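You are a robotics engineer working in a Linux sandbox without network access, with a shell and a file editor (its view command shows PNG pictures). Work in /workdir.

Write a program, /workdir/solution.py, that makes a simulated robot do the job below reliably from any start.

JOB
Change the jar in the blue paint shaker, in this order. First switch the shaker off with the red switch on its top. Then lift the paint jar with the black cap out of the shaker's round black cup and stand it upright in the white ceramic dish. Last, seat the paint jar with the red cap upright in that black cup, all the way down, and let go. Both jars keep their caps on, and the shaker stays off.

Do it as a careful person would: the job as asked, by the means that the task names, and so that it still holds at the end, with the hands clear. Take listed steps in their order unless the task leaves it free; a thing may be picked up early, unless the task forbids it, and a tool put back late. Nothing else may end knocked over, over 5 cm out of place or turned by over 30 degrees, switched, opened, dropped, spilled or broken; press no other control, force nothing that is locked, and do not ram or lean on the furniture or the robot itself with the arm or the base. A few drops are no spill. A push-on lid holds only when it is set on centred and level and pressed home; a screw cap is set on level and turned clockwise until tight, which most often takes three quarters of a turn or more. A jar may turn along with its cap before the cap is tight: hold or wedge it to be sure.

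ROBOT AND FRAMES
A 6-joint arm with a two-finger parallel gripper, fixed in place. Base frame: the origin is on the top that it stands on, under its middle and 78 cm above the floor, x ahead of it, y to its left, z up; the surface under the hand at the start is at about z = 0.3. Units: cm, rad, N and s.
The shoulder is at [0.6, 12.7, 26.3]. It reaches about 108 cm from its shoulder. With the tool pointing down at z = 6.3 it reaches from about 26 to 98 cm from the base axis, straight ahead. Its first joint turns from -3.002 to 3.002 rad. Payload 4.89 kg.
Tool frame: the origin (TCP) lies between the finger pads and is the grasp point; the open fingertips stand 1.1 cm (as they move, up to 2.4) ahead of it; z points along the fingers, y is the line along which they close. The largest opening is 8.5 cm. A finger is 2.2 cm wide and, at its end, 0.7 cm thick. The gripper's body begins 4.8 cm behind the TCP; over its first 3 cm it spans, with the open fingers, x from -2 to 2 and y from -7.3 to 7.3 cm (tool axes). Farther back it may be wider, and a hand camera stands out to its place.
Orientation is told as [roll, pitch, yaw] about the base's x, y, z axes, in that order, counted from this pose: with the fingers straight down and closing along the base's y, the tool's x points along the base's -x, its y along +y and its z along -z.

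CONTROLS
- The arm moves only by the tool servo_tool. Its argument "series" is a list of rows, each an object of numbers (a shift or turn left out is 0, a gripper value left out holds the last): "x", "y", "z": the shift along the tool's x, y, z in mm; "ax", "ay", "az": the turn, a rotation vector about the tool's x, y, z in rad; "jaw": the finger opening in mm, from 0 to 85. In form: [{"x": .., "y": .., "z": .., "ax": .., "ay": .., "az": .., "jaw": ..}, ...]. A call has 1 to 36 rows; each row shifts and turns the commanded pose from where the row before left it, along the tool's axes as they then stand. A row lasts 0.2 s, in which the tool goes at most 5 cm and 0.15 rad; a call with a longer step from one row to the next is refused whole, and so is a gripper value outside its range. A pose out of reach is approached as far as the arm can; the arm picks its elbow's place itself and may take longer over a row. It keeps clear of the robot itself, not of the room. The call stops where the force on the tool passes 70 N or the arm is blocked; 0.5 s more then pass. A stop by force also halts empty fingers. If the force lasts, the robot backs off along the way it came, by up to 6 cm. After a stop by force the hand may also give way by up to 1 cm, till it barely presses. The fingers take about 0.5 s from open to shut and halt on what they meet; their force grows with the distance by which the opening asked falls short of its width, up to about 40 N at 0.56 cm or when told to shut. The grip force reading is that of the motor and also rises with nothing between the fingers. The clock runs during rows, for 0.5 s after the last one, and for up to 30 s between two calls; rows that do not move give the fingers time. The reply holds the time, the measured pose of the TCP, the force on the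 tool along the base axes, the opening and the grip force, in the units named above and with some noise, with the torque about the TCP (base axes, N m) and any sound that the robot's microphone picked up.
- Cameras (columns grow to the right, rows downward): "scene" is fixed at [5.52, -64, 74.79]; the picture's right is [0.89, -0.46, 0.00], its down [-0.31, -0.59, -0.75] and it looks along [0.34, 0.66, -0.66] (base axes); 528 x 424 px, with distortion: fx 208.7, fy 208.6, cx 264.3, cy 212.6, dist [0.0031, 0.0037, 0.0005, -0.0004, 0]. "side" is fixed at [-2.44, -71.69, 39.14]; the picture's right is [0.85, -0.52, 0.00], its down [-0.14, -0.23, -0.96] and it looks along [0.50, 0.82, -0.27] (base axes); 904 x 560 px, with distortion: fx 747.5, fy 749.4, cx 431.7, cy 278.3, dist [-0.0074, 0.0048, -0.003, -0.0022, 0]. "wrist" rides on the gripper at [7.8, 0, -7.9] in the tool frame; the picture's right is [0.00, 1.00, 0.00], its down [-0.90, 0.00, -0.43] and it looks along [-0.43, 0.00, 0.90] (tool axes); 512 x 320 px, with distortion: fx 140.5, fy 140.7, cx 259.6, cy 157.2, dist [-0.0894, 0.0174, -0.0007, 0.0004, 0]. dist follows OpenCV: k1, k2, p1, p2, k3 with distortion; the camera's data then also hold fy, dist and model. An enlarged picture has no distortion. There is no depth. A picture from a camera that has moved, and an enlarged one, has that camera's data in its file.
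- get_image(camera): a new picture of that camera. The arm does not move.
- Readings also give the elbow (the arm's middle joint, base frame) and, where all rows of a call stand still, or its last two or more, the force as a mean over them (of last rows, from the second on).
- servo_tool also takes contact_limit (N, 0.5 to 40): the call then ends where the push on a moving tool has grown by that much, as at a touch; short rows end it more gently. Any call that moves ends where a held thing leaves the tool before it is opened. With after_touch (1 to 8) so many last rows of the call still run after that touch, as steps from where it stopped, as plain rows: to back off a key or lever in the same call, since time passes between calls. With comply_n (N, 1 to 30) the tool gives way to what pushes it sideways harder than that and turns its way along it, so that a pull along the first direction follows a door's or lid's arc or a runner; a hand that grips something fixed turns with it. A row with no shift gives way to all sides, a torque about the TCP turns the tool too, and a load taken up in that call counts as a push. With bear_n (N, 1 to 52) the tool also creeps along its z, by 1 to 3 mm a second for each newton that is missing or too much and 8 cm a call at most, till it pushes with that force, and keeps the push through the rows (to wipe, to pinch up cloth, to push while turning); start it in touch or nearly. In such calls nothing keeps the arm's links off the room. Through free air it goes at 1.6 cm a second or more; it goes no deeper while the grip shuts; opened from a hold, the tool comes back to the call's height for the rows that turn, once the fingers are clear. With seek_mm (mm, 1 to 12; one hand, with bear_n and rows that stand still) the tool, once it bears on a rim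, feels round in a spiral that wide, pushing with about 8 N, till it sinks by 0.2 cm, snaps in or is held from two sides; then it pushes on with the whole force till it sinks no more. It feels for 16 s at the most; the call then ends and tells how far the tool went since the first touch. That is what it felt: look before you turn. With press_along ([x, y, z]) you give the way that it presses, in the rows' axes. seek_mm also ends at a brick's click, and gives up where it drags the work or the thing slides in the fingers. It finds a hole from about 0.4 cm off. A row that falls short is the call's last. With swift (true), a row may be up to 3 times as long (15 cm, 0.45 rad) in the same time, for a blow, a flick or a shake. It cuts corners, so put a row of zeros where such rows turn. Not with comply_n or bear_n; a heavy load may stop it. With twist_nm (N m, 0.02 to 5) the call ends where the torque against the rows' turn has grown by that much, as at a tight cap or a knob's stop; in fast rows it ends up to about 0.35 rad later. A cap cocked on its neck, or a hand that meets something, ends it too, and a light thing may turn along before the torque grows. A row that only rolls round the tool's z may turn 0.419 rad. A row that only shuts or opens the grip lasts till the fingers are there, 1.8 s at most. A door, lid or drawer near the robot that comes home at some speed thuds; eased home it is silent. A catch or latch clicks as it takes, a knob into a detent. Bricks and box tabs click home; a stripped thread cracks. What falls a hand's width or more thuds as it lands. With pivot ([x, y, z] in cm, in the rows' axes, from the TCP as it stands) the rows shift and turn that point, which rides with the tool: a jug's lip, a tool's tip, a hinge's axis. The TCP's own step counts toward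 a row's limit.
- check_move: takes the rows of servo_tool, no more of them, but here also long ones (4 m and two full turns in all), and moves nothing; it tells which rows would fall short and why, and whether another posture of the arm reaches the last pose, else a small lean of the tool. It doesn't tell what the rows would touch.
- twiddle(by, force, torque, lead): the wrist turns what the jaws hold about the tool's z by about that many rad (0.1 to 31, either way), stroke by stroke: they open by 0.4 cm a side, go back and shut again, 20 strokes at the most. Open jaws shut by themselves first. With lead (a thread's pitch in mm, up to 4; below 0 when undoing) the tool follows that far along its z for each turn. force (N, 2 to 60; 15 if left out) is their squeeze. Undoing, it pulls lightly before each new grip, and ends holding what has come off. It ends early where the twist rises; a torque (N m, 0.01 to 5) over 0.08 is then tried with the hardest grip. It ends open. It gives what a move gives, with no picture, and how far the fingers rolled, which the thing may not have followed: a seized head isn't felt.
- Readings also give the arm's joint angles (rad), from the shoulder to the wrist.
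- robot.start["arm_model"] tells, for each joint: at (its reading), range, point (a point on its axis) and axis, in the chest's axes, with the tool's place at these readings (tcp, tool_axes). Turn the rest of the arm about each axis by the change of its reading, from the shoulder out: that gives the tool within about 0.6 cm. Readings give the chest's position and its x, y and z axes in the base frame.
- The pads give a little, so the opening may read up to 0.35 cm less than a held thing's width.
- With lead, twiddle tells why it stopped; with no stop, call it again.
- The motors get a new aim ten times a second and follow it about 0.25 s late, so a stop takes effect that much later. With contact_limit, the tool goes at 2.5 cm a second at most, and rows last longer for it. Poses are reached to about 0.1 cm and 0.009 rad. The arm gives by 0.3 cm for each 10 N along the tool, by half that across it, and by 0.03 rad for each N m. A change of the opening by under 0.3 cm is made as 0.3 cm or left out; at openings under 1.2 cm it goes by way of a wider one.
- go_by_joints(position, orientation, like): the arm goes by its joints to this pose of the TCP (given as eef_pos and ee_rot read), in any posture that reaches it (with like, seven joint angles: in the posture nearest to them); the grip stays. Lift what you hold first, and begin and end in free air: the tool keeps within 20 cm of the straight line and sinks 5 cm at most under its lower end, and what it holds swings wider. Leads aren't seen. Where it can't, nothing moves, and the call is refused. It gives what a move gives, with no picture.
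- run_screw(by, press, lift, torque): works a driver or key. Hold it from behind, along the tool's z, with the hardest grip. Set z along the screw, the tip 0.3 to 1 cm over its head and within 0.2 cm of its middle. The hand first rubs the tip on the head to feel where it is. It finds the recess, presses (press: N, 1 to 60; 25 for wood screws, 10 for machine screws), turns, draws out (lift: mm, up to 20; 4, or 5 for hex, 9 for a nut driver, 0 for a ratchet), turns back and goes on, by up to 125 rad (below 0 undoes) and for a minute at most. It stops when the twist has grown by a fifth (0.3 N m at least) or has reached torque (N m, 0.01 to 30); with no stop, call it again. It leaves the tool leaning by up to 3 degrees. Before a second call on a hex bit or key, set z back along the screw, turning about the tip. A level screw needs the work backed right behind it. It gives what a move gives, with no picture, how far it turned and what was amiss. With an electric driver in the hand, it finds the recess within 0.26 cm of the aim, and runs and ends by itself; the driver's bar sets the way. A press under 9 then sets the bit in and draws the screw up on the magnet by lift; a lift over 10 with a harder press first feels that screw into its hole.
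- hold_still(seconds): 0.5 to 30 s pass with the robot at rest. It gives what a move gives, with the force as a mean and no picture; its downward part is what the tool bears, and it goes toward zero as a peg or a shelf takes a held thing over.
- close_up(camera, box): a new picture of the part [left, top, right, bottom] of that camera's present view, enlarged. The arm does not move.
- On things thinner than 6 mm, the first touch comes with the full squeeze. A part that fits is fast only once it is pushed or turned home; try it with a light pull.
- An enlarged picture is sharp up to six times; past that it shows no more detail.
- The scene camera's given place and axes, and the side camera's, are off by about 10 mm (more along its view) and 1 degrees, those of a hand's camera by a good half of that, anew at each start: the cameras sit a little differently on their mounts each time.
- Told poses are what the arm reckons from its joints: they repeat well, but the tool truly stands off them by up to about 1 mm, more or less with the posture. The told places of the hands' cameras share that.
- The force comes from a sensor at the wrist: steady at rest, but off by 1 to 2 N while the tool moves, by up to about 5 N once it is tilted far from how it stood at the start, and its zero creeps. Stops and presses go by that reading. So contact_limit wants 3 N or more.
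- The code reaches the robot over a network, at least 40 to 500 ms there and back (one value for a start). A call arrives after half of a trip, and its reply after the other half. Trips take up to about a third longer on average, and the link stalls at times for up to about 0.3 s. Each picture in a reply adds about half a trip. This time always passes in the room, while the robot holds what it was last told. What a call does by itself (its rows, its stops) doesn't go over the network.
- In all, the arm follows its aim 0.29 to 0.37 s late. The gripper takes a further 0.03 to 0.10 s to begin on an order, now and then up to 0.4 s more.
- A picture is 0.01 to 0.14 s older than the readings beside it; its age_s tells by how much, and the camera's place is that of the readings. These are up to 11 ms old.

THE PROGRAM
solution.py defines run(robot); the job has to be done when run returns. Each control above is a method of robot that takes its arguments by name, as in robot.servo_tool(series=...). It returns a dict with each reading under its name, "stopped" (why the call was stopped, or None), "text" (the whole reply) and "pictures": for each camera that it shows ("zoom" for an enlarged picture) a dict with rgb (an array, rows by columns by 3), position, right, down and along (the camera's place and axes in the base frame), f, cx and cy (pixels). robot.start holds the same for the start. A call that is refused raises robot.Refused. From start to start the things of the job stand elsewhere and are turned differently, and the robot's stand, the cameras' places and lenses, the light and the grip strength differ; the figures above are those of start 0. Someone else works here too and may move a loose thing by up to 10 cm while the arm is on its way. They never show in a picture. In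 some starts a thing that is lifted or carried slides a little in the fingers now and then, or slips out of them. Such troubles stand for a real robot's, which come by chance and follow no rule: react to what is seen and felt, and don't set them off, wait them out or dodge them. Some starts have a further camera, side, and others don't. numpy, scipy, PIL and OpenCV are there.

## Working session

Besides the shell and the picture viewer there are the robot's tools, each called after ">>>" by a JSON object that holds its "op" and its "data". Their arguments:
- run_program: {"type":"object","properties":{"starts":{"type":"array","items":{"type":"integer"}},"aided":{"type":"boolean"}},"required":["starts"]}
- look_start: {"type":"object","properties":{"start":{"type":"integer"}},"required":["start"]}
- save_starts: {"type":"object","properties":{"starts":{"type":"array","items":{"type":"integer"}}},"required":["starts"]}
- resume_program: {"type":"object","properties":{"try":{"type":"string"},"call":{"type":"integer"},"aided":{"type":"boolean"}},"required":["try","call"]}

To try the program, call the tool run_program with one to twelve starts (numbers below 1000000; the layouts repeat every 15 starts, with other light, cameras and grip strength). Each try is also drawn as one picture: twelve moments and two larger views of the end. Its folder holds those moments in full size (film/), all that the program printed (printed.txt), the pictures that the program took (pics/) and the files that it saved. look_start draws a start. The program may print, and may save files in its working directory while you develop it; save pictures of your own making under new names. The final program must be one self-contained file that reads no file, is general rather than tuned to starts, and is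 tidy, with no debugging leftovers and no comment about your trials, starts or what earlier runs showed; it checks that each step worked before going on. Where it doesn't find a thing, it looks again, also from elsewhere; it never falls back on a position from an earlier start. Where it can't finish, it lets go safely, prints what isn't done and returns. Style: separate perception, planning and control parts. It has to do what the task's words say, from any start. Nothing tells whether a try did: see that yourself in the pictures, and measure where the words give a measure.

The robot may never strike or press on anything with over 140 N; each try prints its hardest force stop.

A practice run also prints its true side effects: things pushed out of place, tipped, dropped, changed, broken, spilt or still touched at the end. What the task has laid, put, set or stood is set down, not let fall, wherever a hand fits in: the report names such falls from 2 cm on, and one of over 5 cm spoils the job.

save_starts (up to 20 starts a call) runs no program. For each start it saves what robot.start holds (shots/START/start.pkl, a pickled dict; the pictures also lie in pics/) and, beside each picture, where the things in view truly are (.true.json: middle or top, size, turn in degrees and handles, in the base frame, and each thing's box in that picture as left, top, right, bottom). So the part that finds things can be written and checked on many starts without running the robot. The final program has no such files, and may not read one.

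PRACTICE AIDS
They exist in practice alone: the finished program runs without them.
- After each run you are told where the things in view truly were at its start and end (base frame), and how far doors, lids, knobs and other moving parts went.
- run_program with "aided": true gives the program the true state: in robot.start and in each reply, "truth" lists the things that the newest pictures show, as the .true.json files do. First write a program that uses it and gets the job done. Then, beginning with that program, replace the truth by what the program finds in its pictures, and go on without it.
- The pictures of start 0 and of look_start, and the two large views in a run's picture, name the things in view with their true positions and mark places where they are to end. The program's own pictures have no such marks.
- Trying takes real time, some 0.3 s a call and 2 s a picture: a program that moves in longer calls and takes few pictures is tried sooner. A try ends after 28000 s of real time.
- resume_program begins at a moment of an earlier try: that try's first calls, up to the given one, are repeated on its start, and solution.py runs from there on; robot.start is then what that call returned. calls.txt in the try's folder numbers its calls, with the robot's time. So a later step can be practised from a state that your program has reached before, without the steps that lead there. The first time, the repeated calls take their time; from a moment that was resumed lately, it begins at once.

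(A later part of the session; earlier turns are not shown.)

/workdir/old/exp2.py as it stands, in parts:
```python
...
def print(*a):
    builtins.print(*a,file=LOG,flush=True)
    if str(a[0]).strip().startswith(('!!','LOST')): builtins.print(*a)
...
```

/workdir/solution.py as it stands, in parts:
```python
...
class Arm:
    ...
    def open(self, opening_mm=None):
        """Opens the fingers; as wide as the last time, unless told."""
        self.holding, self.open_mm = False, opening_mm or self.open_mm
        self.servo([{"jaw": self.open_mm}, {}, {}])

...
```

>>> {"op": "run_program", "data": {"starts": [156,157,158,159,160,161,162,163,164,165,166,167]}}

```text
start 156: the program ran to its end; ended at 151 s after 110 calls; force stops 0; side effects: none; picture: runs/040_start156/film.png
truly, at the start (base frame, cm): paint shaker switch middle [74.0, 17.9, 5.1], turned to 14.0 degrees (shut -14.0, open 14.0); black paint jar middle [75.9, 23.2, 7.8], turned -41.0 degrees; thinner dish middle [23.0, -28.9, 1.2], turned 52.0 degrees; red paint jar middle [53.7, -15.5, 2.5], turned -45.0 degrees; shaker well top [75.9, 23.2, 5.6], turned -39.0 degrees; red paint jar cap middle [53.7, -15.5, 4.5], turned -45.0 degrees; boom middle [65.7, 10.7, 4.9], turned to 0.0 degrees (shut 0.0, open 45.0); boom extension middle [62.6, 13.8, 5.0], slid to 0.0 (shut 0.0, open 15.0); pin drill middle [59.7, 4.8, 0.7], turned -45.0 degrees; boom turntable middle [73.2, 3.2, 3.0], turned -45.0 degrees; rinsing jar middle [75.0, -12.7, 4.3], turned -45.0 degrees; rear left wheel middle [41.2, -4.7, 2.5], turned to -0.0 degrees (shut 0.0, open 360.0); stirring stick middle [83.7, -2.3, 6.8], turned -41.0 degrees; wooden stand middle [73.2, 3.2, 1.4], turned -45.0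 degrees; stirring stick middle [84.7, -3.0, 6.6], turned -45.0 degrees; stirring stick middle [85.3, -4.0, 6.8], turned -49.0 degrees
truly, at the end (base frame, cm): paint shaker switch middle [74.0, 17.9, 5.1], turned to -14.0 degrees (shut -14.0, open 14.0); black paint jar middle [23.3, -28.8, 2.6], turned -9.0 degrees; thinner dish middle [23.0, -28.9, 1.2], turned 52.0 degrees; red paint jar middle [75.9, 23.1, 7.8], turned 112.0 degrees; shaker well top [75.9, 23.1, 5.6], turned -48.0 degrees; red paint jar cap middle [75.9, 23.1, 9.8], turned 112.0 degrees; shaker cup middle [75.9, 23.1, 6.1], turned to 90356.5 degrees (shut 0.0, open 360.0); paint shaker middle [74.5, 22.2, 2.4], turned -45.0 degrees; bench lamp plug middle [90.0, 22.2, 15.0], turned -45.0 degrees; paint shaker plug middle [73.0, 39.1, 15.0], turned -45.0 degrees; model ladder middle [70.2, 14.4, 0.5], turned -44.0 degrees; paint shaker cord middle [72.2, 35.9, 3.7]; bench lamp cord middle [89.6, 18.9, 3.6]; boom middle [65.7, 10.7, 4.9], turned to 0.0 degrees (shut 0.0, open 45.0); boom extension middle [62.6, 13.8, 5.0], slid to 0.0 (shut 0.0, open 15.0); model ladder middle [69.0, 12.5, 0.5], turned -43.0 degrees
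truly, parts that move: paint shaker switch turns from -14 (shut) to 14 (open) degrees: 14 at the start, -14 to 14 on the way, -14 at the end; boom turns from 0 (shut) to 45 (open) degrees: 0 at the start, 0 to 0 on the way, 0 at the end; boom extension slides from 0 (shut) to 150 (open) mm: 0 at the start, 0 to 0 on the way, 0 at the end; rear left wheel turns from 0 (shut) to 360 (open) degrees: -0 at the start, -0 to -0 on the way, -0 at the end; shaker cup turns from 0 (shut) to 360 (open) degrees: 72563.4 at the start, 72563.4 to 90356.6 on the way, 90356.5 at the end; front left wheel turns from 0 (shut) to 360 (open) degrees: -0 at the start, -0 to -0 on the way, -0 at the end
Done.

start 157: the program ran to its end; ended at 166 s after 103 calls; force stops 0; side effects: none; picture: runs/040_start157/film.png
truly, at the start (base frame, cm): paint shaker switch middle [70.5, 21.5, 5.1], turned to 14.0 degrees (shut -14.0, open 14.0); black paint jar middle [72.4, 27.1, 7.8], turned 31.0 degrees; thinner dish middle [20.2, -27.8, 1.2], turned 127.0 degrees; red paint jar middle [50.2, -12.0, 2.5], turned -45.0 degrees; shaker well top [72.4, 27.1, 5.6], turned 33.0 degrees; red paint jar cap middle [50.2, -12.0, 4.5], turned -45.0 degrees; wax tin middle [55.5, -26.5, 0.8], turned -45.0 degrees; rear left wheel middle [37.7, -1.2, 2.5], turned to -0.0 degrees (shut 0.0, open 360.0); mixing cup middle [70.0, -24.7, 2.1], turned -45.0 degrees
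truly, at the end (base frame, cm): paint shaker switch middle [70.5, 21.4, 5.1], turned to -14.0 degrees (shut -14.0, open 14.0); black paint jar middle [20.4, -27.8, 2.6], turned -48.0 degrees; thinner dish middle [20.2, -27.8, 1.2], turned 127.0 degrees; red paint jar middle [71.9, 26.7, 7.8], turned 62.0 degrees; shaker well top [71.9, 26.7, 5.6], turned -136.0 degrees; red paint jar cap middle [71.9, 26.7, 9.8], turned 62.0 degrees; shaker cup middle [71.9, 26.7, 6.1], turned to 103589.3 degrees (shut 0.0, open 360.0); paint shaker middle [71.0, 25.8, 2.4], turned -45.0 degrees; bench lamp plug middle [86.5, 25.7, 15.0], turned -45.0 degrees; paint shaker plug middle [69.5, 42.7, 15.0], turned -45.0 degrees; model ladder middle [66.7, 17.9, 0.5], turned -44.0 degrees; paint shaker cord middle [68.6, 39.5, 3.7]; boom middle [62.2, 14.2, 4.9], turned to 0.0 degrees (shut 0.0, open 45.0); boom extension middle [59.1, 17.3, 5.0], slid to 0.0 (shut 0.0, open 15.0); bench lamp cord middle [86.1, 22.4, 3.6]; model ladder middle [65.5, 16.0, 0.5], turned -43.0 degrees
truly, parts that move: paint shaker switch turns from -14 (shut) to 14 (open) degrees: 14 at the start, -14 to 14 on the way, -14 at the end; rear left wheel turns from 0 (shut) to 360 (open) degrees: -0 at the start, -0 to -0 on the way, -0 at the end; shaker cup turns from 0 (shut) to 360 (open) degrees: 82769.4 at the start, 82769.4 to 103589 on the way, 103589 at the end; boom turns from 0 (shut) to 45 (open) degrees: 0 at the start, 0 to 0 on the way, 0 at the end; boom extension slides from 0 (shut) to 150 (open) mm: 0 at the start, 0 to 0 on the way, 0 at the end
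Done.

start 158: the program ran to its end; ended at 783 s after 439 calls; force stops 0; side effects: paint red was dropped, not set down; picture: runs/040_start158/film.png
truly, at the start (base frame, cm): paint shaker switch middle [74.0, 17.9, 5.1], turned to 14.0 degrees (shut -14.0, open 14.0); black paint jar middle [75.8, 23.1, 7.8], turned -60.0 degrees; thinner dish middle [30.1, -33.4, 1.2], turned 98.0 degrees; red paint jar middle [53.7, -15.5, 2.5], turned -45.0 degrees; shaker well top [75.8, 23.1, 5.6], turned -58.0 degrees; red paint jar cap middle [53.7, -15.5, 4.5], turned -45.0 degrees; rear left wheel middle [41.2, -4.7, 2.5], turned to -0.0 degrees (shut 0.0, open 360.0); cocktail stick middle [54.7, -2.2, 0.4], turned -45.0 degrees; wax tin middle [59.1, -30.0, 0.8], turned -45.0 degrees; model fire truck middle [34.6, 6.4, 4.4], turned -44.0 degrees; boom rest middle [27.2, 13.6, 7.5], turned -44.0 degrees
truly, at the end (base frame, cm): paint shaker switch middle [74.0, 17.9, 5.1], turned to -14.0 degrees (shut -14.0, open 14.0); black paint jar middle [29.9, -33.2, 2.6], turned 92.0 degrees; thinner dish middle [30.1, -33.4, 1.2], turned 98.0 degrees; red paint jar middle [87.0, 3.0, 1.8], turned 72.0 degrees; shaker well top [75.8, 23.1, 5.6], turned -64.0 degrees; rinsing jar middle [75.0, -12.7, 4.3], turned -45.0 degrees; stirring stick middle [83.9, -2.8, 6.4], turned -44.0 degrees; stirring stick middle [84.5, -3.4, 6.5], turned -30.0 degrees; stirring stick middle [85.0, -3.9, 6.5], turned -52.0 degrees; boom turntable middle [73.2, 3.2, 3.0], turned -45.0 degrees; brush pot middle [83.5, -4.2, 4.3], turned -45.0 degrees; wooden stand middle [73.2, 3.2, 1.4], turned -45.0 degrees; mixing cup middle [73.6, -28.3, 2.1], turned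 -45.0 degrees; cocktail stick middle [54.7, -2.2, 0.4], turned -45.0 degrees; boom middle [65.7, 10.7, 4.9], turned to 0.0 degrees (shut 0.0, open 45.0); pin drill middle [59.7, 4.8, 0.7], turned -45.0 degrees
truly, parts that move: paint shaker switch turns from -14 (shut) to 14 (open) degrees: 14 at the start, -14 to 14 on the way, -14 at the end; rear left wheel turns from 0 (shut) to 360 (open) degrees: -0 at the start, -0 to -0 on the way, -0 at the end; shaker cup turns from 0 (shut) to 360 (open) degrees: 73787.4 at the start, 73787.4 to 93221.5 on the way, 93221.2 at the end; boom turns from 0 (shut) to 45 (open) degrees: 0 at the start, 0 to 0 on the way, 0 at the end; boom extension slides from 0 (shut) to 150 (open) mm: 0 at the start, 0 to 0 on the way, 0 at the end; top left parts cabinet drawer slides from 0 (shut) to 125 (open) mm: 0 at the start, 0 to 0 on the way, 0 at the end; bench lamp switch turns from -14 (shut) to 14 (open) degrees: 14 at the start, 14 to 14 on the way, 14 at the end; bottom left parts cabinet drawer slides from 0 (shut) to 125 (open) mm: 0 at the start, 0 to 0 on the way, 0 at the end
Trying to seat the red jar in the cup: the jar slipped out of the fingers.
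Trying to seat the red jar in the cup: the hand met something.
Trying to seat the red jar in the cup: the hand met something.
Trying to seat the red jar in the cup: the hand met something.
Trying to seat the red jar in the cup: the arm was stopped on its way.
Trying to seat the red jar in the cup: the hand met something.
Trying to seat the red jar in the cup: the red jar is not to be seen.
Not done: seat the red jar in the cup; leave the shaker off.

start 159: the program ran to its end; ended at 144 s after 106 calls; force stops 0; side effects: none; picture: runs/040_start159/film.png
truly, at the start (base frame, cm): paint shaker switch middle [74.0, 17.9, 5.1], turned to 14.0 degrees (shut -14.0, open 14.0); black paint jar middle [75.7, 23.7, 7.8], turned 67.0 degrees; thinner dish middle [38.3, -44.3, 1.2], turned 115.0 degrees; red paint jar middle [53.7, -15.5, 2.5], turned -45.0 degrees; shaker well top [75.8, 23.6, 5.6], turned 69.0 degrees; red paint jar cap middle [53.7, -15.5, 4.5], turned -45.0 degrees; wax tin middle [59.1, -30.0, 0.8], turned -45.0 degrees; rear left wheel middle [41.2, -4.7, 2.5], turned to -0.0 degrees (shut 0.0, open 360.0); cocktail stick middle [54.7, -2.2, 0.4], turned -45.0 degrees; rinsing jar middle [75.0, -12.7, 4.3], turned -45.0 degrees; mixing cup middle [73.6, -28.3, 2.1], turned -45.0 degrees
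truly, at the end (base frame, cm): paint shaker switch middle [74.0, 17.9, 5.1], turned to -14.0 degrees (shut -14.0, open 14.0); black paint jar middle [38.2, -44.2, 2.6], turned -147.0 degrees; thinner dish middle [38.3, -44.3, 1.2], turned 115.0 degrees; red paint jar middle [75.9, 23.7, 7.8], turned 112.0 degrees; shaker well top [75.9, 23.6, 5.6], turned 45.0 degrees; red paint jar cap middle [75.9, 23.7, 9.8], turned 112.0 degrees; shaker cup middle [75.9, 23.6, 6.1], turned to 86490.4 degrees (shut 0.0, open 360.0); paint shaker middle [74.5, 22.2, 2.4], turned -45.0 degrees; bench lamp plug middle [90.0, 22.2, 15.0], turned -45.0 degrees; paint shaker plug middle [73.0, 39.1, 15.0], turned -45.0 degrees; paint shaker cord middle [72.2, 35.9, 3.7]; model ladder middle [70.2, 14.4, 0.5], turned -44.0 degrees; bench lamp cord middle [89.6, 18.9, 3.6]; boom middle [65.7, 10.7, 4.9], turned to 0.0 degrees (shut 0.0, open 45.0); boom extension middle [62.6, 13.8, 5.0], slid to 0.0 (shut 0.0, open 15.0); model ladder middle [69.0, 12.5, 0.5], turned -43.0 degrees
truly, parts that move: paint shaker switch turns from -14 (shut) to 14 (open) degrees: 14 at the start, -14 to 14 on the way, -14 at the end; rear left wheel turns from 0 (shut) to 360 (open) degrees: -0 at the start, -0 to -0 on the way, -0 at the end; shaker cup turns from 0 (shut) to 360 (open) degrees: 69179.4 at the start, 69179.4 to 86490.4 on the way, 86490.4 at the end; boom turns from 0 (shut) to 45 (open) degrees: 0 at the start, 0 to 0 on the way, 0 at the end; boom extension slides from 0 (shut) to 150 (open) mm: 0 at the start, 0 to 0 on the way, 0 at the end; top drawer unit drawer slides from 0 (shut) to 455 (open) mm: 0 at the start, 0 to 0 on the way, 0 at the end
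Done.

start 160: the program ran to its end; ended at 377 s after 207 calls; force stops 0; side effects: none; picture: runs/040_start160/film.png
truly, at the start (base frame, cm): paint shaker switch middle [40.3, -65.0, 5.1], turned to 14.0 degrees (shut -14.0, open 14.0); black paint jar middle [42.7, -69.9, 7.8], turned 163.0 degrees; thinner dish middle [48.9, 1.9, 1.2], turned 20.0 degrees; red paint jar middle [31.0, -27.0, 2.5], turned 180.0 degrees; shaker well top [42.7, -69.9, 5.6], turned 165.0 degrees; styrene strip middle [4.9, -70.6, 23.2], turned 179.0 degrees; top left parts cabinet drawer middle [3.1, -71.7, 24.8], slid to 0.0 (shut 0.0, open 12.5); styrene strip middle [1.3, -70.6, 23.2], turned -178.0 degrees; stirring stick middle [16.8, -57.5, 6.8], turned 176.0 degrees; stirring stick middle [19.2, -57.5, 6.8], turned -176.0 degrees; stirring stick middle [18.0, -57.7, 6.6], turned 180.0 degrees; styrene strip middle [4.9, -70.6, 15.9], turned 179.0 degrees; second left parts cabinet drawer middle [3.1, -71.7, 17.5], slid to 0.0 (shut 0.0, open 12.5); styrene strip middle [1.3, -70.6, 15.9], turned -178.0 degrees; brush pot middle [18.0, -56.0, 4.3], turned -180.0 degrees; styrene rod middle [-4.8, -70.7, 23.5], turned 179.0 degrees
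truly, at the end (base frame, cm): paint shaker switch middle [40.3, -65.0, 5.1], turned to -14.0 degrees (shut -14.0, open 14.0); black paint jar middle [48.8, 2.0, 2.6], turned -35.0 degrees; thinner dish middle [48.9, 1.9, 1.2], turned 20.0 degrees; red paint jar middle [43.2, -69.7, 7.8], turned 101.0 degrees; shaker well top [43.2, -69.8, 5.6], turned 54.0 degrees; red paint jar cap middle [43.2, -69.7, 9.8], turned 101.0 degrees; shaker cup middle [43.2, -69.8, 6.1], turned to 93833.6 degrees (shut 0.0, open 360.0); paint shaker middle [43.0, -68.4, 2.4], turned 180.0 degrees; bench lamp plug middle [32.0, -79.3, 15.0], turned 180.0 degrees; paint shaker plug middle [56.0, -79.3, 15.0], turned 180.0 degrees; paint shaker cord middle [54.3, -76.4, 3.7]; model ladder middle [40.5, -59.8, 0.5], turned -179.0 degrees; boom middle [41.1, -54.0, 4.9], turned to 0.0 degrees (shut 0.0, open 45.0); boom extension middle [45.5, -54.0, 5.0], slid to 0.0 (shut 0.0, open 15.0); bench lamp cord middle [30.0, -76.7, 3.6]; model ladder middle [40.0, -57.6, 0.5], turned -178.0 degrees
truly, parts that move: paint shaker switch turns from -14 (shut) to 14 (open) degrees: 14 at the start, -14 to 14 on the way, -14 at the end; top left parts cabinet drawer slides from 0 (shut) to 125 (open) mm: 0 at the start, 0 to 0 on the way, 0 at the end; second left parts cabinet drawer slides from 0 (shut) to 125 (open) mm: 0 at the start, 0 to 0 on the way, 0 at the end; rear left wheel turns from 0 (shut) to 360 (open) degrees: -0 at the start, -0 to -0 on the way, -0 at the end; boom extension slides from 0 (shut) to 150 (open) mm: 0 at the start, 0 to 0 on the way, 0 at the end; front left wheel turns from 0 (shut) to 360 (open) degrees: -0 at the start, -0 to -0 on the way, -0 at the end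; shaker cup turns from 0 (shut) to 360 (open) degrees: 74363.4 at the start, 74363.4 to 93833.6 on the way, 93833.6 at the end; boom turns from 0 (shut) to 45 (open) degrees: 0 at the start, 0 to 0 on the way, 0 at the end
Trying to stand the black jar in the dish: the jar slipped out of the fingers.
Trying to seat the red jar in the cup: the jar slipped out of the fingers.
Trying to seat the red jar in the cup: the jar slipped out of the fingers.
Done.

start 161: the program ran to its end; ended at 143 s after 107 calls; force stops 0; side effects: none; picture: runs/040_start161/film.png
truly, at the start (base frame, cm): paint shaker switch middle [74.0, 17.9, 5.1], turned to 14.0 degrees (shut -14.0, open 14.0); black paint jar middle [75.6, 23.7, 7.8], turned 85.0 degrees; thinner dish middle [24.5, -22.9, 1.2], turned -128.0 degrees; red paint jar middle [53.7, -15.5, 2.5], turned -45.0 degrees; shaker well top [75.7, 23.7, 5.6], turned 87.0 degrees; red paint jar cap middle [53.7, -15.5, 4.5], turned -45.0 degrees; wax tin middle [59.1, -30.0, 0.8], turned -45.0 degrees; rear left wheel middle [41.2, -4.7, 2.5], turned to -0.0 degrees (shut 0.0, open 360.0)
truly, at the end (base frame, cm): paint shaker switch middle [74.0, 17.9, 5.1], turned to -14.0 degrees (shut -14.0, open 14.0); black paint jar middle [24.5, -22.7, 2.6], turned -6.0 degrees; thinner dish middle [24.5, -22.9, 1.2], turned -128.0 degrees; red paint jar middle [75.9, 23.0, 7.8], turned 112.0 degrees; shaker well top [75.8, 23.1, 5.6], turned -63.0 degrees; red paint jar cap middle [75.9, 23.0, 9.8], turned 112.0 degrees; shaker cup middle [75.8, 23.1, 6.1], turned to 89261.5 degrees (shut 0.0, open 360.0); paint shaker middle [74.5, 22.2, 2.4], turned -45.0 degrees; bench lamp plug middle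 [90.0, 22.2, 15.0], turned -45.0 degrees; paint shaker plug middle [73.0, 39.1, 15.0], turned -45.0 degrees; model ladder middle [70.2, 14.4, 0.5], turned -44.0 degrees; bench lamp cord middle [89.6, 18.9, 3.6]; paint shaker cord middle [72.2, 35.9, 3.7]; boom middle [65.7, 10.7, 4.9], turned to 0.0 degrees (shut 0.0, open 45.0); boom extension middle [62.6, 13.8, 5.0], slid to 0.0 (shut 0.0, open 15.0); model ladder middle [69.0, 12.5, 0.5], turned -43.0 degrees
truly, parts that move: paint shaker switch turns from -14 (shut) to 14 (open) degrees: 14 at the start, -14 to 14 on the way, -14 at the end; rear left wheel turns from 0 (shut) to 360 (open) degrees: -0 at the start, -0 to -0 on the way, -0 at the end; shaker cup turns from 0 (shut) to 360 (open) degrees: 71825.4 at the start, 71825.4 to 89261.5 on the way, 89261.5 at the end; boom turns from 0 (shut) to 45 (open) degrees: 0 at the start, 0 to 0 on the way, 0 at the end; boom extension slides from 0 (shut) to 150 (open) mm: 0 at the start, 0 to 0 on the way, 0 at the end; front left wheel turns from 0 (shut) to 360 (open) degrees: -0 at the start, -0 to -0 on the way, -0 at the end
Done.

start 162: the program ran to its end; ended at 179 s after 104 calls; force stops 0; side effects: none; picture: runs/040_start162/film.png
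truly, at the start (base frame, cm): paint shaker switch middle [74.0, 17.9, 5.1], turned to 14.0 degrees (shut -14.0, open 14.0); black paint jar middle [75.8, 23.6, 7.8], turned 50.0 degrees; thinner dish middle [21.2, -29.6, 1.2], turned 75.0 degrees; red paint jar middle [53.7, -15.6, 2.5], turned -45.0 degrees; shaker well top [75.8, 23.6, 5.6], turned 52.0 degrees; boom rest middle [27.2, 13.6, 7.5], turned -44.0 degrees; model fire truck middle [34.6, 6.4, 4.4], turned -44.0 degrees; chrome bumper middle [42.8, 28.1, 1.7], turned 48.0 degrees; paper towel middle [41.5, 26.8, 0.3], its own corners [[24.7, 28.4, 0.3], [44.3, 10.3, 0.7], [58.7, 24.8, 0.3], [38.6, 43.5, 0.3]], 100% lying open; boom extension middle [62.6, 13.8, 5.0], slid to 0.0 (shut 0.0, open 15.0); wooden block middle [58.7, 17.7, 2.3], turned -45.0 degrees; magnifier head middle [13.0, 29.7, 47.4], turned to -0.0 degrees (shut -15.0, open 60.0); truck cab middle [21.8, 18.7, 6.1], turned -44.0 degrees; paper towel middle [42.2, 28.9, 0.4], its own corners [[25.8, 31.9, 0.4], [43.8, 11.7, 0.4], [58.9, 25.6, 0.4], [39.8, 46.5, 0.3]], 100% lying open; boom middle [65.7, 10.7, 4.9], turned to 0.0 degrees (shut 0.0, open 45.0); yellow paint jar cap middle [57.8, 40.9, 5.6], turned -32.0 degrees
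truly, at the end (base frame, cm): paint shaker switch middle [74.0, 17.9, 5.1], turned to -14.0 degrees (shut -14.0, open 14.0); black paint jar middle [21.5, -29.5, 2.6], turned 19.0 degrees; thinner dish middle [21.2, -29.6, 1.2], turned 75.0 degrees; red paint jar middle [75.9, 23.1, 7.8], turned 112.0 degrees; shaker well top [75.9, 23.2, 5.6], turned -27.0 degrees; red paint jar cap middle [75.9, 23.1, 9.8], turned 112.0 degrees; shaker cup middle [75.9, 23.2, 6.1], turned to 146177.6 degrees (shut 0.0, open 360.0); paint shaker middle [74.5, 22.2, 2.4], turned -45.0 degrees; bench lamp plug middle [90.0, 22.1, 15.0], turned -45.0 degrees; paint shaker plug middle [73.1, 39.1, 15.0], turned -45.0 degrees; paint shaker cord middle [72.2, 35.9, 3.7]; model ladder middle [70.2, 14.4, 0.5], turned -44.0 degrees; bench lamp cord middle [89.6, 18.9, 3.6]; boom middle [65.7, 10.7, 4.9], turned to 0.0 degrees (shut 0.0, open 45.0); boom extension middle [62.6, 13.8, 5.0], slid to 0.0 (shut 0.0, open 15.0); model ladder middle [69.0, 12.4, 0.5], turned -43.0 degrees
truly, parts that move: paint shaker switch turns from -14 (shut) to 14 (open) degrees: 14 at the start, -14 to 14 on the way, -14 at the end; boom extension slides from 0 (shut) to 150 (open) mm: 0 at the start, 0 to 0 on the way, 0 at the end; magnifier head turns from -15 (shut) to 60 (open) degrees: -0 at the start, -0 to -0 on the way, -0 at the end; boom turns from 0 (shut) to 45 (open) degrees: 0 at the start, 0 to 0 on the way, 0 at the end; rear left wheel turns from 0 (shut) to 360 (open) degrees: -0 at the start, -0 to -0 on the way, -0 at the end; shaker cup turns from 0 (shut) to 360 (open) degrees: 127391 at the start, 127391 to 146178 on the way, 146178 at the end; front left wheel turns from 0 (shut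) to 360 (open) degrees: -0 at the start, -0 to -0 on the way, -0 at the end
Done.

start 163: the program ran to its end; ended at 155 s after 97 calls; force stops 0; side effects: none; picture: runs/040_start163/film.png
truly, at the start (base frame, cm): paint shaker switch middle [74.0, 17.9, 5.1], turned to 14.0 degrees (shut -14.0, open 14.0); black paint jar middle [75.4, 23.5, 7.8], turned 140.0 degrees; thinner dish middle [48.5, -42.4, 1.2], turned 125.0 degrees; red paint jar middle [53.7, -15.5, 2.5], turned -45.0 degrees; shaker well top [75.4, 23.5, 5.6], turned 142.0 degrees; rear left wheel middle [41.2, -4.7, 2.5], turned to -0.0 degrees (shut 0.0, open 360.0); boom extension middle [62.6, 13.8, 5.0], slid to 0.0 (shut 0.0, open 15.0); red paint jar cap middle [53.7, -15.5, 4.5], turned -45.0 degrees; boom middle [65.7, 10.7, 4.9], turned to 0.0 degrees (shut 0.0, open 45.0); model fire truck middle [34.6, 6.4, 4.4], turned -44.0 degrees; pin drill middle [59.7, 4.8, 0.7], turned -45.0 degrees; boom rest middle [27.2, 13.6, 7.5], turned -44.0 degrees; wooden block middle [58.7, 17.7, 2.3], turned -45.0 degrees; headlight bezel middle [48.6, 20.4, 0.6], turned -70.0 degrees; boom turntable middle [73.2, 3.2, 3.0], turned -45.0 degrees; headlight bezel middle [46.2, 21.1, 0.6], turned -30.0 degrees
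truly, at the end (base frame, cm): paint shaker switch middle [74.0, 17.9, 5.1], turned to -14.0 degrees (shut -14.0, open 14.0); black paint jar middle [48.3, -42.1, 2.6], turned -27.0 degrees; thinner dish middle [48.5, -42.4, 1.2], turned 125.0 degrees; red paint jar middle [75.3, 23.5, 7.8], turned 112.0 degrees; shaker well top [75.4, 23.5, 5.6], turned 157.0 degrees; red paint jar cap middle [75.3, 23.5, 9.8], turned 112.0 degrees; shaker cup middle [75.4, 23.5, 6.1], turned to 99922.1 degrees (shut 0.0, open 360.0); paint shaker middle [74.5, 22.2, 2.4], turned -45.0 degrees; bench lamp plug middle [90.0, 22.2, 15.0], turned -45.0 degrees; paint shaker plug middle [73.0, 39.1, 15.0], turned -45.0 degrees; paint shaker cord middle [72.2, 35.9, 3.7]; model ladder middle [70.2, 14.4, 0.5], turned -44.0 degrees; bench lamp cord middle [89.6, 18.9, 3.6]; boom middle [65.7, 10.7, 4.9], turned to 0.0 degrees (shut 0.0, open 45.0); boom extension middle [62.6, 13.8, 5.0], slid to 0.0 (shut 0.0, open 15.0); model ladder middle [69.0, 12.5, 0.5], turned -43.0 degrees
truly, parts that move: paint shaker switch turns from -14 (shut) to 14 (open) degrees: 14 at the start, -14 to 14 on the way, -14 at the end; rear left wheel turns from 0 (shut) to 360 (open) degrees: -0 at the start, -0 to -0 on the way, -0 at the end; boom extension slides from 0 (shut) to 150 (open) mm: 0 at the start, 0 to 0 on the way, 0 at the end; boom turns from 0 (shut) to 45 (open) degrees: 0 at the start, 0 to 0 on the way, 0 at the end; shaker cup turns from 0 (shut) to 360 (open) degrees: 80789.4 at the start, 80789.4 to 99922.1 on the way, 99922.1 at the end
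Done.

start 164: the program ran to its end; ended at 153 s after 100 calls; force stops 0; side effects: none; picture: runs/040_start164/film.png
truly, at the start (base frame, cm): paint shaker switch middle [40.3, -65.0, 5.1], turned to 14.0 degrees (shut -14.0, open 14.0); black paint jar middle [43.3, -69.9, 7.8], turned 21.0 degrees; thinner dish middle [39.5, 5.1, 1.2], turned -3.0 degrees; red paint jar middle [31.0, -27.0, 2.5], turned 180.0 degrees; shaker well top [43.3, -69.9, 5.6], turned 23.0 degrees; red paint jar cap middle [31.0, -27.0, 4.5], turned 180.0 degrees; rear left wheel middle [47.5, -25.8, 2.5], turned to -0.0 degrees (shut 0.0, open 360.0); rear right wheel middle [47.7, -32.7, 2.5], turned to -0.0 degrees (shut 0.0, open 360.0); wax tin middle [17.0, -20.5, 0.8], turned -180.0 degrees; pin drill middle [41.2, -45.7, 0.7], turned 180.0 degrees; rinsing jar middle [18.0, -44.0, 4.3], turned -180.0 degrees; boom middle [41.1, -54.0, 4.9], turned to 0.0 degrees (shut 0.0, open 45.0); model fire truck middle [60.1, -29.0, 4.4], turned -179.0 degrees; boom extension middle [45.5, -54.0, 5.0], slid to 0.0 (shut 0.0, open 15.0); model fire axe middle [50.7, -45.7, 0.4], turned 180.0 degrees; boom turntable middle [30.5, -54.0, 3.0], turned 180.0 degrees
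truly, at the end (base frame, cm): paint shaker switch middle [40.3, -65.0, 5.1], turned to -14.0 degrees (shut -14.0, open 14.0); black paint jar middle [39.4, 4.9, 2.6], turned -70.0 degrees; thinner dish middle [39.5, 5.1, 1.2], turned -2.0 degrees; red paint jar middle [42.7, -69.7, 7.8], turned 94.0 degrees; shaker well top [42.8, -69.8, 5.6], turned 127.0 degrees; red paint jar cap middle [42.7, -69.7, 9.8], turned 94.0 degrees; shaker cup middle [42.8, -69.8, 6.1], turned to 97507.2 degrees (shut 0.0, open 360.0); paint shaker middle [43.0, -68.4, 2.4], turned 180.0 degrees; bench lamp plug middle [32.0, -79.3, 15.0], turned 180.0 degrees; paint shaker plug middle [56.0, -79.3, 15.0], turned 180.0 degrees; model ladder middle [40.5, -59.8, 0.5], turned -179.0 degrees; paint shaker cord middle [54.3, -76.4, 3.7]; boom middle [41.1, -54.0, 4.9], turned to 0.0 degrees (shut 0.0, open 45.0); bench lamp cord middle [30.0, -76.7, 3.6]; boom extension middle [45.5, -54.0, 5.0], slid to 0.0 (shut 0.0, open 15.0); model ladder middle [40.0, -57.6, 0.5], turned -178.0 degrees
truly, parts that move: paint shaker switch turns from -14 (shut) to 14 (open) degrees: 14 at the start, -14 to 14 on the way, -14 at the end; rear left wheel turns from 0 (shut) to 360 (open) degrees: -0 at the start, -0 to -0 on the way, -0 at the end; rear right wheel turns from 0 (shut) to 360 (open) degrees: -0 at the start, -0 to -0 on the way, -0 at the end; boom turns from 0 (shut) to 45 (open) degrees: 0 at the start, 0 to 0 on the way, 0 at the end; boom extension slides from 0 (shut) to 150 (open) mm: 0 at the start, 0 to 0 on the way, 0 at the end; shaker cup turns from 0 (shut) to 360 (open) degrees: 77801.4 at the start, 77801.4 to 97507.2 on the way, 97507.2 at the end
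Done.

start 165: the program ran to its end; ended at 145 s after 101 calls; force stops 0; side effects: none; picture: runs/040_start165/film.png
truly, at the start (base frame, cm): paint shaker switch middle [74.0, 17.9, 5.1], turned to 14.0 degrees (shut -14.0, open 14.0); black paint jar middle [75.3, 23.5, 7.8], turned 158.0 degrees; thinner dish middle [36.6, -21.7, 1.3], turned -142.0 degrees; red paint jar middle [53.7, -15.5, 2.5], turned -45.0 degrees; shaker well top [75.4, 23.5, 5.6], turned 160.0 degrees; magnifier head middle [13.0, 29.7, 47.4], turned to -0.0 degrees (shut -15.0, open 60.0); yellow paint jar cap middle [57.8, 41.0, 5.6], turned -32.0 degrees; white paint jar cap middle [53.1, 45.6, 5.6], turned -39.0 degrees; chrome bumper middle [42.8, 28.1, 1.7], turned 48.0 degrees; paper towel middle [42.2, 29.0, 0.4], its own corners [[25.8, 31.9, 0.4], [43.8, 11.7, 0.4], [58.9, 25.6, 0.4], [39.7, 46.5, 0.3]], 100% lying open; cement jar cap middle [53.4, 54.9, 11.3], turned -54.0 degrees; paper towel middle [41.5, 26.8, 0.3], its own corners [[24.7, 28.5, 0.3], [44.3, 10.3, 0.7], [58.6, 24.8, 0.3], [38.5, 43.6, 0.3]], 100% lying open; paint shaker plug middle [73.0, 39.1, 15.0], turned -45.0 degrees; headlight bezel middle [46.2, 21.1, 0.6], turned -30.0 degrees; yellow paint jar middle [57.8, 41.0, 3.6], turned -32.0 degrees; headlight bezel middle [48.6, 20.4, 0.6], turned -70.0 degrees
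truly, at the end (base frame, cm): paint shaker switch middle [74.0, 17.9, 5.1], turned to -14.0 degrees (shut -14.0, open 14.0); black paint jar middle [36.1, -21.8, 2.6], turned 67.0 degrees; thinner dish middle [36.6, -21.7, 1.3], turned -142.0 degrees; red paint jar middle [75.3, 23.2, 7.8], turned 112.0 degrees; shaker well top [75.4, 23.3, 5.6], turned -169.0 degrees; red paint jar cap middle [75.3, 23.2, 9.8], turned 112.0 degrees; shaker cup middle [75.4, 23.3, 6.1], turned to 94556.2 degrees (shut 0.0, open 360.0); paint shaker middle [74.5, 22.2, 2.4], turned -45.0 degrees; bench lamp plug middle [90.0, 22.2, 15.0], turned -45.0 degrees; paint shaker plug middle [73.0, 39.1, 15.0], turned -45.0 degrees; paint shaker cord middle [72.2, 35.9, 3.7]; model ladder middle [70.2, 14.4, 0.5], turned -44.0 degrees; bench lamp cord middle [89.6, 18.9, 3.6]; boom middle [65.7, 10.7, 4.9], turned to 0.0 degrees (shut 0.0, open 45.0); boom extension middle [62.6, 13.8, 5.0], slid to 0.0 (shut 0.0, open 15.0); model ladder middle [69.0, 12.5, 0.5], turned -43.0 degrees
truly, parts that move: paint shaker switch turns from -14 (shut) to 14 (open) degrees: 14 at the start, -14 to 14 on the way, -14 at the end; magnifier head turns from -15 (shut) to 60 (open) degrees: -0 at the start, -0 to -0 on the way, -0 at the end; rear left wheel turns from 0 (shut) to 360 (open) degrees: -0 at the start, -0 to -0 on the way, -0 at the end; shaker cup turns from 0 (shut) to 360 (open) degrees: 76019.4 at the start, 76019.4 to 94556.7 on the way, 94556.2 at the end; boom turns from 0 (shut) to 45 (open) degrees: 0 at the start, 0 to 0 on the way, 0 at the end; boom extension slides from 0 (shut) to 150 (open) mm: 0 at the start, 0 to 0 on the way, 0 at the end
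Done.

start 166: the program ran to its end; ended at 151 s after 99 calls; force stops 0; side effects: none; picture: runs/040_start166/film.png
truly, at the start (base frame, cm): paint shaker switch middle [74.0, 17.9, 5.1], turned to 14.0 degrees (shut -14.0, open 14.0); black paint jar middle [75.3, 23.4, 7.8], turned 176.0 degrees; thinner dish middle [29.6, -26.4, 1.2], turned 102.0 degrees; red paint jar middle [53.7, -15.5, 2.5], turned -45.0 degrees; shaker well top [75.4, 23.4, 5.6], turned 178.0 degrees; yellow paint jar cap middle [57.8, 41.0, 5.6], turned -32.0 degrees; chrome bumper middle [42.8, 28.1, 1.7], turned 48.0 degrees; white paint jar cap middle [53.1, 45.6, 5.6], turned -39.0 degrees; paper towel middle [42.2, 29.0, 0.4], its own corners [[25.8, 31.9, 0.4], [43.8, 11.7, 0.4], [58.9, 25.6, 0.4], [39.7, 46.5, 0.3]], 100% lying open; paper towel middle [41.5, 26.8, 0.3], its own corners [[24.7, 28.5, 0.3], [44.3, 10.3, 0.7], [58.6, 24.8, 0.3], [38.5, 43.6, 0.3]], 100% lying open; headlight bezel middle [46.2, 21.1, 0.6], turned -30.0 degrees; cement jar cap middle [53.4, 54.9, 11.3], turned -54.0 degrees; yellow paint jar middle [57.8, 41.0, 3.6], turned -32.0 degrees; headlight bezel middle [48.6, 20.4, 0.6], turned -70.0 degrees; paint shaker plug middle [73.0, 39.1, 15.0], turned -45.0 degrees; white paint jar middle [53.1, 45.6, 3.6], turned -39.0 degrees
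truly, at the end (base frame, cm): paint shaker switch middle [74.0, 17.9, 5.1], turned to -14.0 degrees (shut -14.0, open 14.0); black paint jar middle [29.2, -26.5, 2.6], turned 146.0 degrees; thinner dish middle [29.6, -26.4, 1.2], turned 102.0 degrees; red paint jar middle [75.7, 23.0, 7.8], turned 112.0 degrees; shaker well top [75.6, 23.1, 5.6], turned -98.0 degrees; red paint jar cap middle [75.7, 23.0, 9.8], turned 112.0 degrees; shaker cup middle [75.6, 23.1, 6.1], turned to 96786.8 degrees (shut 0.0, open 360.0); paint shaker middle [74.5, 22.2, 2.4], turned -45.0 degrees; bench lamp plug middle [90.0, 22.2, 15.0], turned -45.0 degrees; paint shaker plug middle [73.0, 39.1, 15.0], turned -45.0 degrees; model ladder middle [70.2, 14.4, 0.5], turned -44.0 degrees; paint shaker cord middle [72.2, 35.9, 3.7]; bench lamp cord middle [89.6, 18.9, 3.6]; boom middle [65.7, 10.7, 4.9], turned to 0.0 degrees (shut 0.0, open 45.0); boom extension middle [62.6, 13.8, 5.0], slid to 0.0 (shut 0.0, open 15.0); model ladder middle [69.0, 12.5, 0.5], turned -43.0 degrees
truly, parts that move: paint shaker switch turns from -14 (shut) to 14 (open) degrees: 14 at the start, -14 to 14 on the way, -14 at the end; rear left wheel turns from 0 (shut) to 360 (open) degrees: -0 at the start, -0 to -0 on the way, -0 at the end; shaker cup turns from 0 (shut) to 360 (open) degrees: 78341.4 at the start, 78341.4 to 96786.8 on the way, 96786.8 at the end; boom turns from 0 (shut) to 45 (open) degrees: 0 at the start, 0 to 0 on the way, 0 at the end; boom extension slides from 0 (shut) to 150 (open) mm: 0 at the start, 0 to 0 on the way, 0 at the end; front left wheel turns from 0 (shut) to 360 (open) degrees: -0 at the start, -0 to -0 on the way, -0 at the end
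Done.

start 167: the program ran to its end; ended at 180 s after 132 calls; force stops 0; side effects: none; picture: runs/040_start167/film.png
truly, at the start (base frame, cm): paint shaker switch middle [40.3, -65.0, 5.1], turned to 14.0 degrees (shut -14.0, open 14.0); black paint jar middle [43.2, -70.2, 7.8], turned -50.0 degrees; thinner dish middle [54.0, 3.5, 1.2], turned -119.0 degrees; red paint jar middle [31.0, -27.0, 2.5], turned 180.0 degrees; shaker well top [43.2, -70.2, 5.6], turned -48.0 degrees; rear left wheel middle [47.5, -25.8, 2.5], turned to -0.0 degrees (shut 0.0, open 360.0); red paint jar cap middle [31.0, -27.0, 4.5], turned 180.0 degrees; model fire truck middle [60.1, -29.0, 4.4], turned -179.0 degrees; boom rest middle [70.4, -28.8, 7.5], turned -179.0 degrees; pin drill middle [41.2, -45.7, 0.7], turned 180.0 degrees; model fire axe middle [53.8, -43.1, 0.4], turned 180.0 degrees; model fire axe middle [53.1, -43.7, 0.4], turned 180.0 degrees; model fire axe middle [51.5, -45.2, 0.4], turned 180.0 degrees; model fire axe middle [50.7, -45.7, 0.4], turned 180.0 degrees; ladder bracket middle [61.6, -41.4, 0.5], turned -27.0 degrees; boom extension middle [45.5, -54.0, 5.0], slid to 0.0 (shut 0.0, open 15.0)
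truly, at the end (base frame, cm): paint shaker switch middle [40.3, -65.0, 5.1], turned to -14.0 degrees (shut -14.0, open 14.0); black paint jar middle [54.1, 3.5, 2.6], turned -154.0 degrees; thinner dish middle [54.0, 3.5, 1.2], turned -119.0 degrees; red paint jar middle [42.8, -69.8, 7.8], turned 94.0 degrees; shaker well top [42.8, -69.8, 5.6], turned 126.0 degrees; red paint jar cap middle [42.8, -69.8, 9.8], turned 94.0 degrees; shaker cup middle [42.8, -69.8, 6.1], turned to 120546.4 degrees (shut 0.0, open 360.0); paint shaker middle [43.0, -68.4, 2.4], turned 180.0 degrees; bench lamp plug middle [32.0, -79.3, 15.0], turned 180.0 degrees; paint shaker plug middle [56.0, -79.3, 15.0], turned 180.0 degrees; model ladder middle [40.5, -59.8, 0.5], turned -179.0 degrees; paint shaker cord middle [54.3, -76.4, 3.7]; bench lamp cord middle [30.0, -76.7, 3.6]; boom middle [41.1, -54.0, 4.9], turned to 0.0 degrees (shut 0.0, open 45.0); boom extension middle [45.5, -54.0, 5.0], slid to 0.0 (shut 0.0, open 15.0); model ladder middle [40.0, -57.6, 0.5], turned -178.0 degrees
truly, parts that move: paint shaker switch turns from -14 (shut) to 14 (open) degrees: 14 at the start, -14 to 14 on the way, -14 at the end; rear left wheel turns from 0 (shut) to 360 (open) degrees: -0 at the start, -0 to -0 on the way, -0 at the end; boom extension slides from 0 (shut) to 150 (open) mm: 0 at the start, 0 to 0 on the way, 0 at the end; front left wheel turns from 0 (shut) to 360 (open) degrees: -0 at the start, -0 to -0 on the way, -0 at the end; front right wheel turns from 0 (shut) to 360 (open) degrees: -0 at the start, -0 to -0 on the way, -0 at the end; shaker cup turns from 0 (shut) to 360 (open) degrees: 103847 at the start, 103847 to 120547 on the way, 120546 at the end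; boom turns from 0 (shut) to 45 (open) degrees: 0 at the start, 0 to 0 on the way, 0 at the end
Done.
```

```bash
cd /workdir && mkdir -p src_040 && cp src/*.py src_040/ && cp solution.py src_040/solution_040.py; python - <<'E'
import glob
for d in sorted(glob.glob('runs/040_start*')):
    rows=[l.split() for l in open(d+'/calls.txt')]
    s=''.join({'servo_tool':'s','close_up':'c','get_image':'G','hold_still':'h'}[r[3]] for r in rows)
    print(d[-3:], 'calib spots', s.count('shcshcshcshc'), s[s.rfind('G'):], open(d+'/printed.txt').read().replace('\n','|'))
E
cmp solution.py runs/040_start156/solution.py && echo same; grep -c "_log\|truth" solution.py
```

```text
156 calib spots 1 Gcccsccsccsccsccssssccchchchcs Done.|
157 calib spots 1 Gcccsccsssccchchchcs Done.|
158 calib spots 1 Gccccccs Trying to seat the red jar in the cup: the jar slipped out of the fingers.|Trying to seat the red jar in the cup: the hand met something.|Trying to seat the red jar in the cup: the hand met something.|Trying to seat the red jar in the cup: the hand met something.|Trying to seat the red jar in the cup: the arm was stopped on its way.|Trying to seat the red jar in the cup: the hand met something.|Trying to seat the red jar in the cup: the red jar is not to be seen.|Not done: seat the red jar in the cup; leave the shaker off.|
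159 calib spots 1 Gcccsccsccsccsccssssccchchchcs Done.|
160 calib spots 1 Gcccsccssccsccsccsssccchchchc Trying to stand the black jar in the dish: the jar slipped out of the fingers.|Trying to seat the red jar in the cup: the jar slipped out of the fingers.|Trying to seat the red jar in the cup: the jar slipped out of the fingers.|Done.|
161 calib spots 1 Gcccsccsssccchchchcs Done.|
162 calib spots 1 Gcccsccsssccchchchcs Done.|
163 calib spots 1 Gcccsccsssccchchchcs Done.|
164 calib spots 1 Gcccsccsssccchchchcs Done.|
165 calib spots 1 Gcccsccsccsccsssccchchchcs Done.|
166 calib spots 1 Gcccsccsccsssccchchchcs Done.|
167 calib spots 2 Gcccsccssccsccsccsccssccsccsccsssccchchchcs Done.|
same
0
```

```bash
cd /workdir && cmp solution.py src_040/solution_040.py && echo same; ls runs/040_start158 | head -30; ls runs/040_start158/pics | wc -l; cat runs/040_start158/printed.txt
```

```text
same
calls.txt
film
film.png
pics
printed.txt
solution.py
548
Trying to seat the red jar in the cup: the jar slipped out of the fingers.
Trying to seat the red jar in the cup: the hand met something.
Trying to seat the red jar in the cup: the hand met something.
Trying to seat the red jar in the cup: the hand met something.
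Trying to seat the red jar in the cup: the arm was stopped on its way.
Trying to seat the red jar in the cup: the hand met something.
Trying to seat the red jar in the cup: the red jar is not to be seen.
Not done: seat the red jar in the cup; leave the shaker off.
```

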